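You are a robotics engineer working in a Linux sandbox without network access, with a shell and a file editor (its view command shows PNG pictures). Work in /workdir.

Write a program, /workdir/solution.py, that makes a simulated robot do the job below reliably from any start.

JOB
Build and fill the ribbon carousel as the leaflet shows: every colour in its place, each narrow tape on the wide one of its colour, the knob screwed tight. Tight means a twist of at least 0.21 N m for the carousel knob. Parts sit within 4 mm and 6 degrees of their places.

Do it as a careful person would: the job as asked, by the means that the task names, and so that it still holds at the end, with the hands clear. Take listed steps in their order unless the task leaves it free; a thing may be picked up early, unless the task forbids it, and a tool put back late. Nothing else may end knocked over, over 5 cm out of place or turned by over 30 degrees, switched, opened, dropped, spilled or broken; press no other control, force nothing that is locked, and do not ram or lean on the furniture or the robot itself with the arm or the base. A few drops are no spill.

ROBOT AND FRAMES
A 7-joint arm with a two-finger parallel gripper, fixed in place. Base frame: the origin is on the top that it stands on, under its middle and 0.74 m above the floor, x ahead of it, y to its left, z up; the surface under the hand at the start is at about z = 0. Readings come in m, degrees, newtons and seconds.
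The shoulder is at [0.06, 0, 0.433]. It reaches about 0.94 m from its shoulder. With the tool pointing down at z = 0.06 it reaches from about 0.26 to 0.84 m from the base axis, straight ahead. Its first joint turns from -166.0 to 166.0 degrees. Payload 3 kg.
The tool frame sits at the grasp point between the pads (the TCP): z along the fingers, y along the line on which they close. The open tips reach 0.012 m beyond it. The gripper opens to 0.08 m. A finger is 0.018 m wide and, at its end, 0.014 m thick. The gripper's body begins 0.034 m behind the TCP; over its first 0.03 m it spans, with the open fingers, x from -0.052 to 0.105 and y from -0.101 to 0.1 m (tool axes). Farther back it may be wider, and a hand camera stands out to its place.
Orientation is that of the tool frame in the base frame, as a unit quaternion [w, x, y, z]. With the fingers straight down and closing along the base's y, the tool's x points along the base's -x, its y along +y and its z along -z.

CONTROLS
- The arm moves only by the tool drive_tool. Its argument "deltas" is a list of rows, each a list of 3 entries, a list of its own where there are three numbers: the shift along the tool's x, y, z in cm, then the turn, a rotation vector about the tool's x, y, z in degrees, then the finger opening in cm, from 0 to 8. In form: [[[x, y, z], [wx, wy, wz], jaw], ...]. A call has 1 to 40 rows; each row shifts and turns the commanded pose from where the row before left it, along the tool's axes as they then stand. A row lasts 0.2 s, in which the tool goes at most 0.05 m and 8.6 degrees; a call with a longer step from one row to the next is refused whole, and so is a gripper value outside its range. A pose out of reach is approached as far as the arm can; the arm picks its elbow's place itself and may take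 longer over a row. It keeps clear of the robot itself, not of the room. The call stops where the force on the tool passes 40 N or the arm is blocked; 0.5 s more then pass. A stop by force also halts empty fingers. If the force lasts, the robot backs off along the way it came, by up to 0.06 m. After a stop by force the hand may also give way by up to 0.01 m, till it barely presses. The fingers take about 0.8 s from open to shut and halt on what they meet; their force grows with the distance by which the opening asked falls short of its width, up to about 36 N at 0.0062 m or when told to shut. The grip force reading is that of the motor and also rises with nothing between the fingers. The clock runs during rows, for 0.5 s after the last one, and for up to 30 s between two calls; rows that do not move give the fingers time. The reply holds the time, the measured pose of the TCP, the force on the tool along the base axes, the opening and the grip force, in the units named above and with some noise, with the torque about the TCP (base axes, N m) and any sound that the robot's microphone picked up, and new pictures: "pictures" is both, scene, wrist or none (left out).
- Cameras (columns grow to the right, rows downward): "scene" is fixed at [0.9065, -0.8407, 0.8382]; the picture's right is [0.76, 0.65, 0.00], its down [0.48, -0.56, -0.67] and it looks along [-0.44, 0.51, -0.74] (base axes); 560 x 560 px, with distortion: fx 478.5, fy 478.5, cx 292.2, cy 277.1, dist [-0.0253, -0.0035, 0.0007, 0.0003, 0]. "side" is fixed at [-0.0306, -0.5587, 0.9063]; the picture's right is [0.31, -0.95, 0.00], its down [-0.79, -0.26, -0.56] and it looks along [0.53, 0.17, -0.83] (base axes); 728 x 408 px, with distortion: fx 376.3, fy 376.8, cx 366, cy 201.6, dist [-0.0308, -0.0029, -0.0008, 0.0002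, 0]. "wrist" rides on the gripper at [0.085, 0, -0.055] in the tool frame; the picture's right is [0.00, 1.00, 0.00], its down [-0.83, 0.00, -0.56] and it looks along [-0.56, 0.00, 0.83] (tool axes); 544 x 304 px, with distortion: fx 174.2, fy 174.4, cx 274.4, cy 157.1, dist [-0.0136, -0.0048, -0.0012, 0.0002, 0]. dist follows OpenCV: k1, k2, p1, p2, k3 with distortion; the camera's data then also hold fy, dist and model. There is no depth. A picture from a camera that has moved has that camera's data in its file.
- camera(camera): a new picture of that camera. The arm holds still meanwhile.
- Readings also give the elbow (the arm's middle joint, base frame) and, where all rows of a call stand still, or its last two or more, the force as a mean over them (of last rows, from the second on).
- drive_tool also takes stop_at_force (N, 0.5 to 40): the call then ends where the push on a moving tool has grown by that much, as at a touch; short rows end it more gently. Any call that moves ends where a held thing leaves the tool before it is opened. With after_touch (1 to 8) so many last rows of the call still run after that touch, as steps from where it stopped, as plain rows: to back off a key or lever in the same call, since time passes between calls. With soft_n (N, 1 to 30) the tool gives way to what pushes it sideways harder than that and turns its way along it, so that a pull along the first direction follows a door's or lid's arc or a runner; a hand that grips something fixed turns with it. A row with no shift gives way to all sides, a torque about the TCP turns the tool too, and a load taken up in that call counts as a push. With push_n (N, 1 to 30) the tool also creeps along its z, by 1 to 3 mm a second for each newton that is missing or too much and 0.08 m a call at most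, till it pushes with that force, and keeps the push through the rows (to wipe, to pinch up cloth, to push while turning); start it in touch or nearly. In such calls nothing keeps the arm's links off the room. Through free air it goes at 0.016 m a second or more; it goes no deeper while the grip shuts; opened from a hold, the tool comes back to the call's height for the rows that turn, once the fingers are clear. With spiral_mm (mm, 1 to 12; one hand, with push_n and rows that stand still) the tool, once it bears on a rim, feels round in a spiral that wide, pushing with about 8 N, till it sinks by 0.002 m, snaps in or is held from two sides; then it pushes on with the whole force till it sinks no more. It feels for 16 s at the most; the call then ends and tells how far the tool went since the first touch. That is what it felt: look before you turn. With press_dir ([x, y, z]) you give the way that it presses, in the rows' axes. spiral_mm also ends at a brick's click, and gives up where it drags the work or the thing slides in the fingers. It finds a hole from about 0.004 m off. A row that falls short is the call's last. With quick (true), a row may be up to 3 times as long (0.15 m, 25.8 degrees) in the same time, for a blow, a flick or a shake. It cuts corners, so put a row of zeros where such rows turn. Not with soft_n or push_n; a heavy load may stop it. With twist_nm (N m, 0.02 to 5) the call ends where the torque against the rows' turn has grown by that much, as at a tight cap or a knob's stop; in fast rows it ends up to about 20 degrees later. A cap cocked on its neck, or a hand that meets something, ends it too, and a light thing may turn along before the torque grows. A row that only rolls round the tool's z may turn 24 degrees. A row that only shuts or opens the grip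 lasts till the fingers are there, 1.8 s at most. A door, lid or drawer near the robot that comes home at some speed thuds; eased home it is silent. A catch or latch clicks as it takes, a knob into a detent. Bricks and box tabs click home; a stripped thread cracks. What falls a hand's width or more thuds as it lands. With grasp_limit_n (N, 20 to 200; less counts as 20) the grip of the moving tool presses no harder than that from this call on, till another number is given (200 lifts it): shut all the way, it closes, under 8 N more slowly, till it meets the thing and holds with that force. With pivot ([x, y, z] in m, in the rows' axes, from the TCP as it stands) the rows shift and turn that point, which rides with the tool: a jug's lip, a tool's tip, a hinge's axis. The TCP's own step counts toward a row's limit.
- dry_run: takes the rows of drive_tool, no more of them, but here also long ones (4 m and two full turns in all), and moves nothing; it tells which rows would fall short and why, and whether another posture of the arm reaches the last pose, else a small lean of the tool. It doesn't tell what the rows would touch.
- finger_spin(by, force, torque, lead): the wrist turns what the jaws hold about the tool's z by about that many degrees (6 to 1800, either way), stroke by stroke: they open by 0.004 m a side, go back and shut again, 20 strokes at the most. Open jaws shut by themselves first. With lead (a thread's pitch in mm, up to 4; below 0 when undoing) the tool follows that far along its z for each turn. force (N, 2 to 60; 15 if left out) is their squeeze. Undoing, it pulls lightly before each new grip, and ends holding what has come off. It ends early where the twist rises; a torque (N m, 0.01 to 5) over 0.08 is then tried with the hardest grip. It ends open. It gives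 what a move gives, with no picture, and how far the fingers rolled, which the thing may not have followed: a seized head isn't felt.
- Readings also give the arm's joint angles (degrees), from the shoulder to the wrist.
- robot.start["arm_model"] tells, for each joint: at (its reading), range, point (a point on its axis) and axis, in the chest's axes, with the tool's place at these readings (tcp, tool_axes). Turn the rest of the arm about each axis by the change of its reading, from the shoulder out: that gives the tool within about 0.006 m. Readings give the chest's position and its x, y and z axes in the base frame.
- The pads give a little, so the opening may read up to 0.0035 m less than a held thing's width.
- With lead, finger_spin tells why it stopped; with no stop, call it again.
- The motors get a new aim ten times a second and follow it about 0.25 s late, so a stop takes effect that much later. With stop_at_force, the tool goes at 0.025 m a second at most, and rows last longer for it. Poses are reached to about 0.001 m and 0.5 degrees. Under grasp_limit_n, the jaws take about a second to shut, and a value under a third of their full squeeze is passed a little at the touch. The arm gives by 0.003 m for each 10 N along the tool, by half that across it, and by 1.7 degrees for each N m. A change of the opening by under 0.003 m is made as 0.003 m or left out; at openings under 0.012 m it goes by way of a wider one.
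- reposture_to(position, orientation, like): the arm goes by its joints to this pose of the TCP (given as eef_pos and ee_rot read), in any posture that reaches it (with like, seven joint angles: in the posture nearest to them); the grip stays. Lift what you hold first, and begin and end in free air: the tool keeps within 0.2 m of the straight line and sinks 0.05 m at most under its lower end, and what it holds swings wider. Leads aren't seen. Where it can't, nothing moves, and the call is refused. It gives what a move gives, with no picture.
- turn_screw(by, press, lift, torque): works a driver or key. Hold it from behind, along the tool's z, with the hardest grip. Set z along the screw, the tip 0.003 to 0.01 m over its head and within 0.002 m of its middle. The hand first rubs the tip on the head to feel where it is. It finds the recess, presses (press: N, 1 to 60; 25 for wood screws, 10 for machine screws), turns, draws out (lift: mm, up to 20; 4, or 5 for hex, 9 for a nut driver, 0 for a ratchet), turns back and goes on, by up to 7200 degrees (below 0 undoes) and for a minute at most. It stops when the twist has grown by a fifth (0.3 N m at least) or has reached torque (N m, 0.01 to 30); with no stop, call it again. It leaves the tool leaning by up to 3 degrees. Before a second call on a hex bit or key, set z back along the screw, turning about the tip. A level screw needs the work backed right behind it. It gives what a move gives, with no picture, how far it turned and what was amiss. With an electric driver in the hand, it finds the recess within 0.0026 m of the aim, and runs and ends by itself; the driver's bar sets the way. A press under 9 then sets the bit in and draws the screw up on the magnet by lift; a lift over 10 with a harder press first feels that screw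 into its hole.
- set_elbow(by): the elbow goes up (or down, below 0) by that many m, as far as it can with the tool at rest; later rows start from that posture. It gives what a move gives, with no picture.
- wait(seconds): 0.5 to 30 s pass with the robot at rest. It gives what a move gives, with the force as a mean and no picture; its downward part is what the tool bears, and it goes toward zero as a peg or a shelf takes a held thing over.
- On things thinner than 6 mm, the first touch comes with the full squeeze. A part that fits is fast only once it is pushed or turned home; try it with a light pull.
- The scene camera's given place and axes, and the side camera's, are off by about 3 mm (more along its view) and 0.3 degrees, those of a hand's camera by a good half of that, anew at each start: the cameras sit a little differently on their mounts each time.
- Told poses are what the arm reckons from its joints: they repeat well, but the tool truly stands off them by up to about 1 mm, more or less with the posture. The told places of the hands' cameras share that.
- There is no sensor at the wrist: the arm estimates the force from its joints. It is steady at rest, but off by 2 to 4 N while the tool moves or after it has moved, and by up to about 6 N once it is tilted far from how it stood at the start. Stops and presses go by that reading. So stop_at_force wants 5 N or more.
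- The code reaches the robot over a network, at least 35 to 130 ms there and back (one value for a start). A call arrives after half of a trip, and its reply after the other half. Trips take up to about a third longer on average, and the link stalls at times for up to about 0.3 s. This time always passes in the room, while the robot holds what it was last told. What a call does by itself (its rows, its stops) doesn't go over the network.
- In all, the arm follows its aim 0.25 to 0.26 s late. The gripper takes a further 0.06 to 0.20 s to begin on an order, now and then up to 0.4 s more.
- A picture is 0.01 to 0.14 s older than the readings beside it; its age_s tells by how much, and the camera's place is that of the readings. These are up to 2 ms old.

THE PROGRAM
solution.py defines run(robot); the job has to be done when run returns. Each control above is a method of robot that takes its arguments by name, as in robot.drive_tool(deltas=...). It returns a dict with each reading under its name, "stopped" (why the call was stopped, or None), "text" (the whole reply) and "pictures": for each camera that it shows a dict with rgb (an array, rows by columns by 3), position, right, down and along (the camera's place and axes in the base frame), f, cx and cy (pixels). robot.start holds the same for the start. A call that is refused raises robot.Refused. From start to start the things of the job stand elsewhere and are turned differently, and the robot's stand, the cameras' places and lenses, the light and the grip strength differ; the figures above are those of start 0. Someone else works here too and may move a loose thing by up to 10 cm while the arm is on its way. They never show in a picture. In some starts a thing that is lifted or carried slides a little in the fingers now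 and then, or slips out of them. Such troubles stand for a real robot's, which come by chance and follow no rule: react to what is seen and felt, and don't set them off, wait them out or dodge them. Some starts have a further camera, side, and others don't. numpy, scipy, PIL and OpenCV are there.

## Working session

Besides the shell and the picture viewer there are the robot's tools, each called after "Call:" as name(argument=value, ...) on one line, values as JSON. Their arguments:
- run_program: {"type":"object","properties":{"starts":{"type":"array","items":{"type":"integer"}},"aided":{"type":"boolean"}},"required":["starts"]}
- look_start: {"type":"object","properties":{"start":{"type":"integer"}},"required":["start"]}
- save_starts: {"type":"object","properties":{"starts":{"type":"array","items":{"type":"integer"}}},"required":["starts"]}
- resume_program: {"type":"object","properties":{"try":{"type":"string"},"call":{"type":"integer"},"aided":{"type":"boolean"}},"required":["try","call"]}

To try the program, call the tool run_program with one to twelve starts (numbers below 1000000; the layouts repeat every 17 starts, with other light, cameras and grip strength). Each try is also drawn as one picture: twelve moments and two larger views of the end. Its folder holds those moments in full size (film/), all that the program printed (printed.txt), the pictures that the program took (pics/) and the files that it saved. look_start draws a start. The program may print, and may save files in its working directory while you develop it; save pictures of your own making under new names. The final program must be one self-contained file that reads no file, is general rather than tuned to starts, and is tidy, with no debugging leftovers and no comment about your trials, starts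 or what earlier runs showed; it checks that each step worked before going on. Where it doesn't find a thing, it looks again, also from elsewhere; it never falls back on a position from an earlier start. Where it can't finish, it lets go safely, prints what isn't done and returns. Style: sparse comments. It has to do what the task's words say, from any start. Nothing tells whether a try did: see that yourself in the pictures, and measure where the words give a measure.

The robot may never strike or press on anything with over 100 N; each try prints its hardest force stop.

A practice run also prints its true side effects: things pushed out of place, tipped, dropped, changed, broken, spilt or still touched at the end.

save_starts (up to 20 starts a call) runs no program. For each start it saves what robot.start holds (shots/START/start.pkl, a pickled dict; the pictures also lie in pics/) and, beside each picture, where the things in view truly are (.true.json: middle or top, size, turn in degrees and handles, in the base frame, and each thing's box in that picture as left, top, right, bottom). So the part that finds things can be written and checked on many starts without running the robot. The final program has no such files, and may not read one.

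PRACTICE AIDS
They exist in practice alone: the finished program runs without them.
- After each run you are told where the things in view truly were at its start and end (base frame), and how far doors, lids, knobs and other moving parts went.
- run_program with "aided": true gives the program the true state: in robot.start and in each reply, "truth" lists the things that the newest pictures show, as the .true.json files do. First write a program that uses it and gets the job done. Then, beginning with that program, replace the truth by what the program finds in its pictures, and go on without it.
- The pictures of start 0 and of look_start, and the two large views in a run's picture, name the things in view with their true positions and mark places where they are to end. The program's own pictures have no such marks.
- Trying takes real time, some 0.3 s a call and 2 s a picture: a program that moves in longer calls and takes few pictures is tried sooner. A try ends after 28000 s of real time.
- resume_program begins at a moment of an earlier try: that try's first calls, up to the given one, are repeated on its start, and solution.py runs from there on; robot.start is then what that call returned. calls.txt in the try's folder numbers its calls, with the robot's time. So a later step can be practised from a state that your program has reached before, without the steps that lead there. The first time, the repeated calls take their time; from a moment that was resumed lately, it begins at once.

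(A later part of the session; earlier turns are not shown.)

View /workdir/view/b.png

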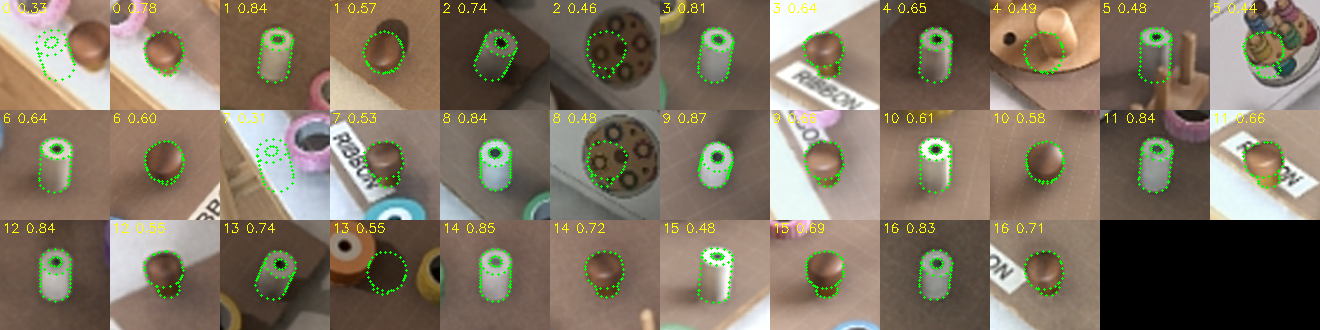

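```bash
cd /workdir && ls -la && cat build.sh && wc -l src/*.py && cat src/a_head.py
```

```text
total 124
drwxr-xr-x  9 agent agent  4096 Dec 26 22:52 .
drwxr-xr-x 22 root  root   4096 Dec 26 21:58 ..
drwxr-xr-x  2 agent agent  4096 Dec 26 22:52 __pycache__
-rwxr-xr-x  1 agent agent   122 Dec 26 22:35 build.sh
-rw-r--r--  1 agent agent 31740 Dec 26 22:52 core.py
-rw-r--r--  1 agent agent  2698 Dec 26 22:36 dev.py
-rw-r--r--  1 agent agent  1453 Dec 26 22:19 kin.py
-rw-r--r--  1 agent agent  1876 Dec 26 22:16 leaf.py
-rw-r--r--  1 agent agent  4675 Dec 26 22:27 meas.py
-rw-r--r--  1 agent agent  2763 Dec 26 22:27 meas2.py
drwxr-xr-x  2 agent agent  4096 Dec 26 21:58 pics
drwxr-xr-x  8 agent agent  4096 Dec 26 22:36 runs
drwxr-xr-x 19 agent agent  4096 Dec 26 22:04 shots
-rw-r--r--  1 agent agent  3156 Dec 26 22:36 solution.py
drwxr-xr-x  2 agent agent  4096 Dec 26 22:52 src
drwxr-xr-x  3 agent agent  4096 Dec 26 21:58 start0
-rw-r--r--  1 agent agent  2066 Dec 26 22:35 t1.py
-rw-r--r--  1 agent agent  1484 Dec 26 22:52 t2.py
-rw-r--r--  1 agent agent   972 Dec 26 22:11 tab.py
-rw-r--r--  1 agent agent  1798 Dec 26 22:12 util.py
drwxr-xr-x  2 agent agent  4096 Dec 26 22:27 view
-rw-r--r--  1 agent agent   881 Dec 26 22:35 vis.py
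#!/bin/bash
cd /workdir; cat src/*.py > core.py; [ "$1" = "-n" ] || cp core.py solution.py; python3 -m py_compile core.py
  215 src/a_head.py
  233 src/b_see.py
  204 src/c_world.py
  652 total
"""Builds and fills the ribbon carousel: dowels, spools, deck, tapes, sleeve and knob."""
import copy
import math
from collections import namedtuple

import cv2
import numpy as np
from scipy.optimize import least_squares, linear_sum_assignment
from scipy.spatial.transform import Rotation

MM = 0.001
X, Y, Z = np.eye(3)
MAT_TOP = 0.009


class Trouble(Exception):
    """A step did not work."""


# ---------------------------------------------------------------- geometry

def unit(v):
    return v / (np.linalg.norm(v, axis=-1, keepdims=True) + 1e-12)


def turn(vector):
    """Rotation matrix of a rotation vector in degrees."""
    return Rotation.from_rotvec(np.asarray(vector, float), degrees=True).as_matrix()


def rotvec(R):
    return Rotation.from_matrix(R).as_rotvec(degrees=True)


def angle(a, b):
    return math.degrees(math.acos(np.clip(unit(a) @ unit(b), -1, 1)))


def bearing(v):
    return math.degrees(math.atan2(v[1], v[0]))


def swing(a, b):
    """Shortest rotation that takes direction a to b."""
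    axis = np.cross(a, b)
    if np.linalg.norm(axis) < 1e-9:
        axis = np.cross(a, X if abs(a[0]) < 0.9 else Y)
    return turn(unit(axis) * angle(a, b))


def circle(radius, z, count, start=0.0):
    a = start + np.arange(count) * 2 * np.pi / count
    return np.c_[radius * np.cos(a), radius * np.sin(a), np.full(count, z)]


def lattice(*ranges):
    return np.stack(np.meshgrid(*ranges, indexing="ij"), -1).reshape(-1, len(ranges))


def span(half, step):
    n = int(half / step)
    return np.arange(-n, n + 1) * step


def ramp(value, low, high):
    return np.clip((value - low) / (high - low), 0, 1)


class Pose:
    def __init__(self, p=(0, 0, 0), R=np.eye(3)):
        self.p, self.R = np.array(p, float), np.array(R, float)

    def __call__(self, points):
        return np.asarray(points) @ self.R.T + self.p

    def __matmul__(self, other):
        return Pose(self(other.p), self.R @ other.R)

    def local(self, points):
        return (np.asarray(points) - self.p) @ self.R

    def inverse(self):
        return Pose(-self.p @ self.R, self.R.T)

    def shifted(self, by):
        return Pose(self.p + by, self.R)

    @property
    def axis(self):
        return self.R[:, 2]


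# ---------------------------------------------------------------- shapes

class Lathe:
    """A turned body, in mm: its outline as (radius, height) from the foot up."""

    def __init__(self, outline, bore=0.0, at=(0, 0), soft=(), marks=()):
        self.r, self.z = np.array(outline, float).T * MM
        self.bore, self.at = bore * MM, np.array([at[0], at[1], 0]) * MM
        self.soft = soft
        self.marks = [np.array(m, float) * MM for m in marks]
        if bore:
            self.marks += [np.array([0, 0, self.bore, z]) for z in self.z[[0, -1]]]

    def holds(self, points, margin):
        r = np.hypot(points[..., 0] - self.at[0], points[..., 1] - self.at[1])
        z = points[..., 2]
        solid = (r < np.interp(z, self.z, self.r) - margin) & (z > self.z[0] + margin) & (z < self.z[-1] - margin)
        return solid & (r > self.bore + margin) if self.bore else solid

    def distance(self, points):
        side = np.hypot(points[..., 0] - self.at[0], points[..., 1] - self.at[1]) - self.r.max()
        over = np.maximum(points[..., 2] - self.z[-1], self.z[0] - points[..., 2])
        return np.hypot(np.maximum(side, 0), np.maximum(over, 0)) + np.minimum(np.maximum(side, over), 0)

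    def edges(self, eye, step):
        """Points and tangents of the rims and limbs that an eye at that place would see as lines."""
        eye = eye - self.at
        normals = np.c_[np.r_[0, np.diff(self.z), 0], np.r_[-1, -np.diff(self.r), 1]]
        points, tangents = [], []
        rings = [(0, 0, r, z) for r, z in zip(self.r, self.z)] + self.marks
        for i, (x, y, r, z) in enumerate(rings):
            out = circle(1, 0, int(np.clip(2 * np.pi * r / step, 10, 90)))
            ring = out * r + (x, y, z)
            if i in self.soft:
                facing = [((out * nr + Z * nz) * (eye - ring)).sum(1) for nr, nz in normals[i:i + 2]]
                keep = facing[0] * facing[1] < 0
                out, ring = out[keep], ring[keep]
            points.append(ring)
            tangents.append(np.c_[-out[:, 1], out[:, 0], out[:, 2]])
        for r0, r1, z0, z1 in zip(self.r, self.r[1:], self.z, self.z[1:]):
            cos = (r0 + (r1 - r0) / max(z1 - z0, 1e-6) * (eye[2] - z0)) / (math.hypot(*eye[:2]) + 1e-9)
            if z1 - z0 < 0.5 * MM or abs(cos) >= 1:
                continue
            count = max(1, round((z1 - z0) / step))
            for a in math.atan2(eye[1], eye[0]) + np.array([1, -1]) * math.acos(cos):
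                out = np.array([math.cos(a), math.sin(a), 0])
                along = out * (r1 - r0) + Z * (z1 - z0)
                points.append(out * r0 + Z * z0 + np.outer((np.arange(count) + 0.5) / count, along))
                tangents.append(np.tile(unit(along), (count, 1)))
        return np.vstack(points) + self.at, np.vstack(tangents)


class Block:
    """A box between two corners, in mm."""

    def __init__(self, low, high):
        self.low, self.high = np.array(low) * MM, np.array(high) * MM

    def holds(self, points, margin):
        return ((points > self.low + margin) & (points < self.high - margin)).all(-1)

    def distance(self, points):
        out = np.maximum(self.low - points, points - self.high)
        return np.linalg.norm(np.maximum(out, 0), axis=-1) + np.minimum(out.max(-1), 0)

    def edges(self, eye, step):
        points, tangents = [], []
        for k in (0, 1):
            ranges = [(self.low[0], self.high[0]), (self.low[1], self.high[1]), self.high[2:]]
            ranges[k] = np.arange(self.low[k] + step / 2, self.high[k], 2 * step)
            points.append(lattice(*ranges))
            tangents.append(np.tile(np.eye(3)[k], (len(points[-1]), 1)))
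        return np.vstack(points), np.vstack(tangents)


class Shape:
    """Bodies about the foot of an upright axis; they are painted outside the radius `plain` (mm)."""

    def __init__(self, bodies, radius, height, plain=0.0):
        self.bodies = bodies
        self.radius, self.height, self.plain = radius * MM, height * MM, plain * MM
        self.middle = Z * self.height / 2
        self.size = math.hypot(self.radius, self.height / 2)

    def holds(self, points, margin=0.0):
        return np.any([body.holds(points, margin) for body in self.bodies], axis=0)

    def distance(self, points):
        return np.min([body.distance(points) for body in self.bodies], axis=0)

    def edges(self, eye, step):
        parts = [body.edges(eye, step) for body in self.bodies]
        return np.vstack([p for p, _ in parts]), np.vstack([t for _, t in parts])

    def resting(self, place, R, floor):
        """The pose, turned by R, whose middle is over `place` and which touches the floor."""
        cos = R[2, 2]
        sin = math.sqrt(max(0.0, 1 - cos * cos))
        lathe = self.bodies[0]
        lowest = (lathe.z * cos - lathe.r * sin).min() if isinstance(lathe, Lathe) else 0.0
        middle = R @ self.middle
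        return Pose([place[0] - middle[0], place[1] - middle[1], floor - lowest], R)


HOLES = circle(62, 0, 4)[:, :2]
PEGS = circle(54, 0, 4, np.pi / 4)[:, :2]
RACK_HOLES = [(x, 0) for x in (-67.5, -22.5, 22.5, 67.5)]

DISC = Lathe([(92.5, 9), (92.5, 21)], soft=(0,), marks=[(x, y, 4.25, 21) for x, y in HOLES])
BASE = Shape([DISC, Lathe([(12, 21), (12, 53)]), Lathe([(4, 53), (4, 132), (2.4, 135)], soft=(1,))], 92.5, 135)
DECK = Shape([Lathe([(80, 0), (80, 5.5)], soft=(0,), marks=[(x, y, 5.5, 5.5) for x, y in HOLES]),
              Lathe([(10.9, 5.5), (10.9, 35)], bore=4.5)]
             + [Lathe([(14.4, 5.5), (14.4, 47.3), (12, 50.9)], at=at, soft=(1,)) for at in PEGS], 80, 51)
DOWEL = Shape([Lathe([(3.6, 0), (4.2, 3), (4.8, 18), (4.8, 55.5), (3.2, 58)], soft=(1, 2, 3))], 5, 58)
SPOOL = Shape([Lathe([(26, 0), (26, 26)], bore=5.5, marks=[(0, 0, 14.2, 0), (0, 0, 14.2, 26)])], 26, 26, plain=14.2)
WIDE = Shape([Lathe([(22, 0), (22, 25)], bore=15)], 22, 25, plain=17)
NARROW = Shape([Lathe([(22, 0), (22, 15)], bore=15)], 22, 15, plain=17)
SLEEVE = Shape([Lathe([(11, 0), (11, 33.8)], bore=4.4)], 11, 33.8, plain=5)
KNOB = Shape([Lathe([(9, 0), (9, 15.2), (13.6, 15.3), (15.6, 19), (15.6, 30.6), (12.5, 33.2), (6.2, 35)],
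                    soft=range(1, 7))], 15.6, 35)
RACK = Shape([Block((-84, -15, 0), (84, 15, 14))], 85, 14)
MAT = Shape([Block((-380, -225, -9), (380, 105, 0))], 440, 0)
```

```bash
cd /workdir && cat src/b_see.py
```

```text
# ---------------------------------------------------------------- seeing

# hue, its tolerance, least saturation
PAINTS = {"red": (348, 16, 0.38), "orange": (27, 12, 0.5), "teal": (182, 18, 0.28), "purple": (268, 24, 0.25),
          "pink": (333, 18, 0.26), "yellow": (50, 11, 0.4), "green": (136, 26, 0.24), "blue": (211, 16, 0.28),
          "wood": (31, 10, 0.38)}
OPPONENT = np.float32([[1 / 3, 0.8, 0.4], [1 / 3, -0.8, 0.4], [1 / 3, 0, -0.8]])
RAY_STEPS = np.r_[1.2, 2.4, 4:40:2.5, 40:150:5] * MM

Hand = namedtuple("Hand", "pose opening")


def in_fingers(points, opening):
    x, y, z = np.abs(points[..., 0]), np.abs(points[..., 1]) - opening / 2, points[..., 2]
    back = np.maximum(-z - 0.006, 0)
    finger = (x < 0.0115) & (z < 0.0135) & (y > 0.3 * back) & (y < 0.0155 + 0.5 * back)
    return finger | ((z < -0.033) & (x < 0.024) & (np.abs(points[..., 1]) < 0.105))


class View:
    """A picture with its camera, and the maps that are drawn from it."""

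    def __init__(self, picture, hand=None):
        self.rgb = np.asarray(picture["rgb"])[..., :3].astype(np.float32)
        u, _, v = np.linalg.svd(np.array([picture["right"], picture["down"], picture["along"]], float))
        self.told = self.camera = Pose(picture["position"], (u @ v).T)
        self.f = np.array([picture["f"], picture.get("fy", picture["f"])])
        self.centre = np.array([picture["cx"], picture["cy"]])
        self.dist = np.array(picture.get("dist", np.zeros(5)), float)
        self.hand, self.gain, self.maps = hand, np.ones(3, np.float32), {}
        self.colour = cv2.GaussianBlur(self.rgb, (0, 0), 0.7) @ OPPONENT

    def correct(self, mount, gain):
        self.camera, self.gain, self.maps = self.told @ mount, np.float32(gain), {}
        return self

    def project(self, points):
        local = self.camera.local(points)
        depth = np.maximum(local[..., 2], 1e-3)
        x, y = np.clip(local[..., 0] / depth, -2, 2), np.clip(local[..., 1] / depth, -2, 2)
        k1, k2, p1, p2 = self.dist[:4]
        r2 = x * x + y * y
        bend = 1 + k1 * r2 + k2 * r2 * r2
        return np.stack([x * bend + 2 * p1 * x * y + p2 * (r2 + 2 * x * x),
                         y * bend + p1 * (r2 + 2 * y * y) + 2 * p2 * x * y], -1) * self.f + self.centre

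    def frames(self, pixels, border=2):
        height, width = self.rgb.shape[:2]
        return ((pixels > border) & (pixels < (width - 1 - border, height - 1 - border))).all(-1)

    def pixel_size(self, point):
        return max(self.camera.local(point)[2], 0.02) / self.f[0]

    @staticmethod
    def read(image, pixels):
        shape = pixels.shape[:-1]
        if not pixels.size:
            return np.zeros(shape + image.shape[2:], np.float32)
        grid = np.float32(pixels).reshape(-1, shape[-1], 2)
        rows = [cv2.remap(image, grid[i:i + 30000], None, cv2.INTER_LINEAR) for i in range(0, len(grid), 30000)]
        return np.concatenate(rows).reshape(shape + image.shape[2:])

    def lines(self, blur):
        """Strength and doubled direction of the colour edges."""
        if blur not in self.maps:
            gx, gy = (cv2.Sobel(self.colour, cv2.CV_32F, dx, 1 - dx, scale=1 / 8) for dx in (1, 0))
            xx, yy, xy = (gx * gx).sum(2), (gy * gy).sum(2), (gx * gy).sum(2)
            floor = (0.035 * (cv2.GaussianBlur(self.colour[..., 0], (0, 0), 3) + 30)) ** 2
            field = np.dstack([xx - yy, 2 * xy]) / (xx + yy + floor)[..., None]
            self.maps[blur] = cv2.GaussianBlur(field, (0, 0), blur) if blur else field
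        return self.maps[blur]

    def paint(self, name):
        """How well each pixel goes with a paint, from 0 to 1."""
        if name not in self.maps:
            if "hsv" not in self.maps:
                balanced = cv2.GaussianBlur(self.rgb, (0, 0), 0.8) * self.gain / 255
                self.maps["hsv"] = cv2.split(cv2.cvtColor(balanced, cv2.COLOR_RGB2HSV))
            hue, saturation, value = self.maps["hsv"]

            def off(middle):
                return np.abs((hue - middle + 180) % 360 - 180)

            if name in PAINTS:
                middle, width, least = PAINTS[name]
                match = ramp(off(middle), 1.6 * width, 0.8 * width) * ramp(saturation, least - 0.08, least + 0.06)
            else:
                around = cv2.medianBlur(np.uint8(np.clip(value * 200, 0, 255)), 51) / np.float32(200) + 0.02
                if name == "white":
                    match = ramp(saturation, 0.24, 0.12) * ramp(value / around, 0.6, 1.2)
                else:
                    match = ramp(off(22), 30, 18) * ramp(saturation, 0.3, 0.46) * ramp(value / around, 1.15, 0.85)
            self.maps[name] = np.float32(match)
        return self.maps[name]

    def hidden(self, points, things, margin=0.4 * MM):
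        """Which points lie behind the hand or one of the things, given as (shape, pose)."""
        rays = points[:, None] + unit(self.camera.p - points)[:, None] * RAY_STEPS[:, None]
        behind = np.zeros(len(points), bool)
        for shape, pose in things:
            if np.linalg.norm(rays[:, ::4] - pose(shape.middle), axis=-1).min(initial=1) < shape.size + 0.02:
                behind |= shape.holds(pose.local(rays), margin).any(1)
        if self.hand:
            near = self.camera.p + unit(points - self.camera.p)[:, None] * np.arange(0.05, 0.13, 0.004)[:, None]
            ahead = np.arange(0.05, 0.13, 0.004) < np.linalg.norm(points - self.camera.p, axis=1)[:, None] - 0.002
            behind |= (in_fingers(self.hand.pose.local(near), self.hand.opening) & ahead).any(1)
        return behind

    def outline(self, shape, pose, others=(), spacing=2.5):
        """The shape's visible edge points (its own axes), their pixels and their normals in the picture."""
        step = spacing * self.pixel_size(pose(shape.middle))
        points, tangents = shape.edges(pose.local(self.camera.p), step)
        world = pose(points)
        pixels = self.project(world)
        keep = self.frames(pixels) & ~self.hidden(world, [(shape, pose), *others])
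        along = unit(self.project(world + 1e-4 * tangents @ pose.R.T) - pixels)
        return points[keep], pixels[keep], np.c_[-along[keep, 1], along[keep, 0]]

    def patches(self, shape, pose, others=()):
        """Pixels that should bear the shape's paint, and pixels in and around it that should not."""
        middle = pose(shape.middle)
        frame = swing(Z, unit(middle - self.camera.p))
        across = np.abs(pose.axis @ frame[:, :2])
        if across.max() > 0.3:
            frame = frame @ turn(Z * bearing(pose.axis @ frame[:, :2]))
        sin = min(1.0, np.linalg.norm(across))
        halo = 0.25 * shape.radius + 2 * self.pixel_size(middle)
        half = (shape.height / 2 * sin + shape.radius * math.sqrt(1 - sin * sin) + halo, shape.radius + halo)
        spots = middle + lattice(np.linspace(-1, 1, 15) * half[0], np.linspace(-1, 1, 14) * half[1]) @ frame[:, :2].T
        rays = spots[:, None] + unit(spots - self.camera.p)[:, None] * np.linspace(-1, 1, 36)[:, None] * shape.size
        solid = shape.holds(pose.local(rays))
        hit = solid.any(1)
        first = np.where(hit[:, None], rays[np.arange(len(rays)), solid.argmax(1)], spots)
        painted = hit & (np.hypot(*pose.local(first)[:, :2].T) >= shape.plain)
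        pixels = self.project(spots)
        keep = self.frames(pixels) & ~self.hidden(first, others)
        return pixels[keep & painted], pixels[keep & ~painted], (keep & hit).sum() / max(hit.sum(), 1)

    def match(self, shape, paint, pose, shifts=np.zeros((1, 3)), others=(), blur=0):
        """How well edges and paint bear out the pose under each small shift, and how much of it is in sight."""
        _, pixels, normals = self.outline(shape, pose, others, 3.0 if blur else 2.0)
        on, off, share = self.patches(shape, pose, others) if paint else (pixels, None, 1.0)
        if len(pixels) < 8 or not len(on):
            return np.zeros(len(shifts)), 0.0
        middle = pose(shape.middle)
        moves = (self.project(middle + shifts) - self.project(middle))[:, None]
        doubled = np.c_[normals[:, 0] ** 2 - normals[:, 1] ** 2, 2 * normals[:, 0] * normals[:, 1]]
        score = (self.read(self.lines(blur), pixels + moves) * doubled).sum(2).mean(1)
        if paint:
            tint = self.read(self.paint(paint), on + moves).mean(1)
            if len(off):
                tint -= self.read(self.paint(paint), off + moves).mean(1)
            score = (score + tint) / 2
        return score, share

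    def nearest_edges(self, pixels, normals, reach):
        """Offsets along the normals to the best edge within reach, and weights."""
        steps = np.arange(-reach - 1, reach + 1.01, 0.5)
        line = pixels[:, None] + steps[:, None] * normals[:, None]
        side = np.c_[-normals[:, 1], normals[:, 0]][:, None] * 0.7
        profile = (self.read(self.colour, line + side) + self.read(self.colour, line - side)) / 2
        slope = np.linalg.norm(profile[:, 2:] - profile[:, :-2], axis=2) / (profile[..., 0].mean(1)[:, None] + 30)
        peak = (slope[:, 1:-1] >= slope[:, 2:]) & (slope[:, 1:-1] >= slope[:, :-2])
        best = (np.sqrt(slope[:, 1:-1]) * peak * np.exp(-0.5 * (steps[2:-2] / reach) ** 2)).argmax(1)
        row = np.arange(len(best))
        a, b, c = (slope[row, best + i] for i in range(3))
        offset = steps[best + 2] + np.clip(0.25 * (a - c) / np.minimum(a - 2 * b + c, -1e-9), -0.3, 0.3)
        return offset, ramp(b, 0.01, 0.08) * peak[row, best]


Slack = namedtuple("Slack", "shift turn frame", defaults=[np.eye(3)])
UPRIGHT = Slack((20, 20, 0.6), (0.2, 0.2, 5))
TILTED = Slack((20, 20, 1), (4, 4, 4))
LOOSE = Slack((20, 20, 4), (12, 12, 12))
FAINT = 0.25


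def fit(shape, pose, views, slack, others=(), reaches=(3, 2, 1.5, 1.5), prior=None):
    """Draws the shape's outline onto the edges in the views; the slack is in mm and degrees."""
    prior = prior or pose
    scale = np.r_[np.array(slack.shift) * MM, slack.turn]
    pivot = prior(shape.middle)

    def posed(x):
        x = x * scale
        R = turn(slack.frame @ x[3:]) @ prior.R
        return Pose(pivot + slack.frame @ x[:3] - R @ shape.middle, R)

    x = np.r_[(pose(shape.middle) - pivot) @ slack.frame, rotvec(pose.R @ prior.R.T) @ slack.frame] / scale
    for reach in reaches:
        pose, rows, errors, weights = posed(x), [], [], []
        nudged = [posed(x + 1e-3 * e) for e in np.eye(6)]
        for view in views:
            points, pixels, normals = view.outline(shape, pose, others)
            if len(points) >= 6:
                offset, weight = view.nearest_edges(pixels, normals, reach)
                rows.append(np.array([((view.project(n(points)) - pixels) * normals).sum(1) for n in nudged]).T / 1e-3)
                errors.append(offset)
                weights.append(weight)
        if not rows:
            break
        J, error, weight = np.vstack(rows), np.concatenate(errors), np.concatenate(weights)
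        step = np.zeros(6)
        for softness in (1, 0.5, 0.3, 0.3):
            w = weight / (1 + ((error - J @ step) / (softness * reach)) ** 2)
            step = np.linalg.solve(J.T @ (J * w[:, None]) + np.eye(6), J.T @ (w * error) - x)
        x = x + step
    return posed(x)


def rate(shape, paint, pose, views, others=()):
    """Mean match over the views, or None where too little of the shape is in sight."""
    scores, shares = zip(*(view.match(shape, paint, pose, others=others) for view in views))
    if max(shares) < 0.35:
        return None
    return float(np.average([s[0] for s in scores], weights=np.square(shares)))


def scan(shape, paint, poses, views, half, step, others=()):
    """Best level shift of each pose within a square; gives (score, pose), the best first."""
    shifts = lattice(span(half, step), span(half, step), [0.0])
    found = []
    for pose in poses:
        total, weight = np.zeros(len(shifts)), 0.0
        for view in views:
            if view.frames(view.project(pose(shape.middle)), -10):
                score, share = view.match(shape, paint, pose, shifts, others, blur=1.0)
                total, weight = total + score * share, weight + share
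        if weight > 0.25:
            found.append((total.max() / max(weight, 0.6), pose.shifted(shifts[total.argmax()])))
    return sorted(found, key=lambda item: -item[0])
```

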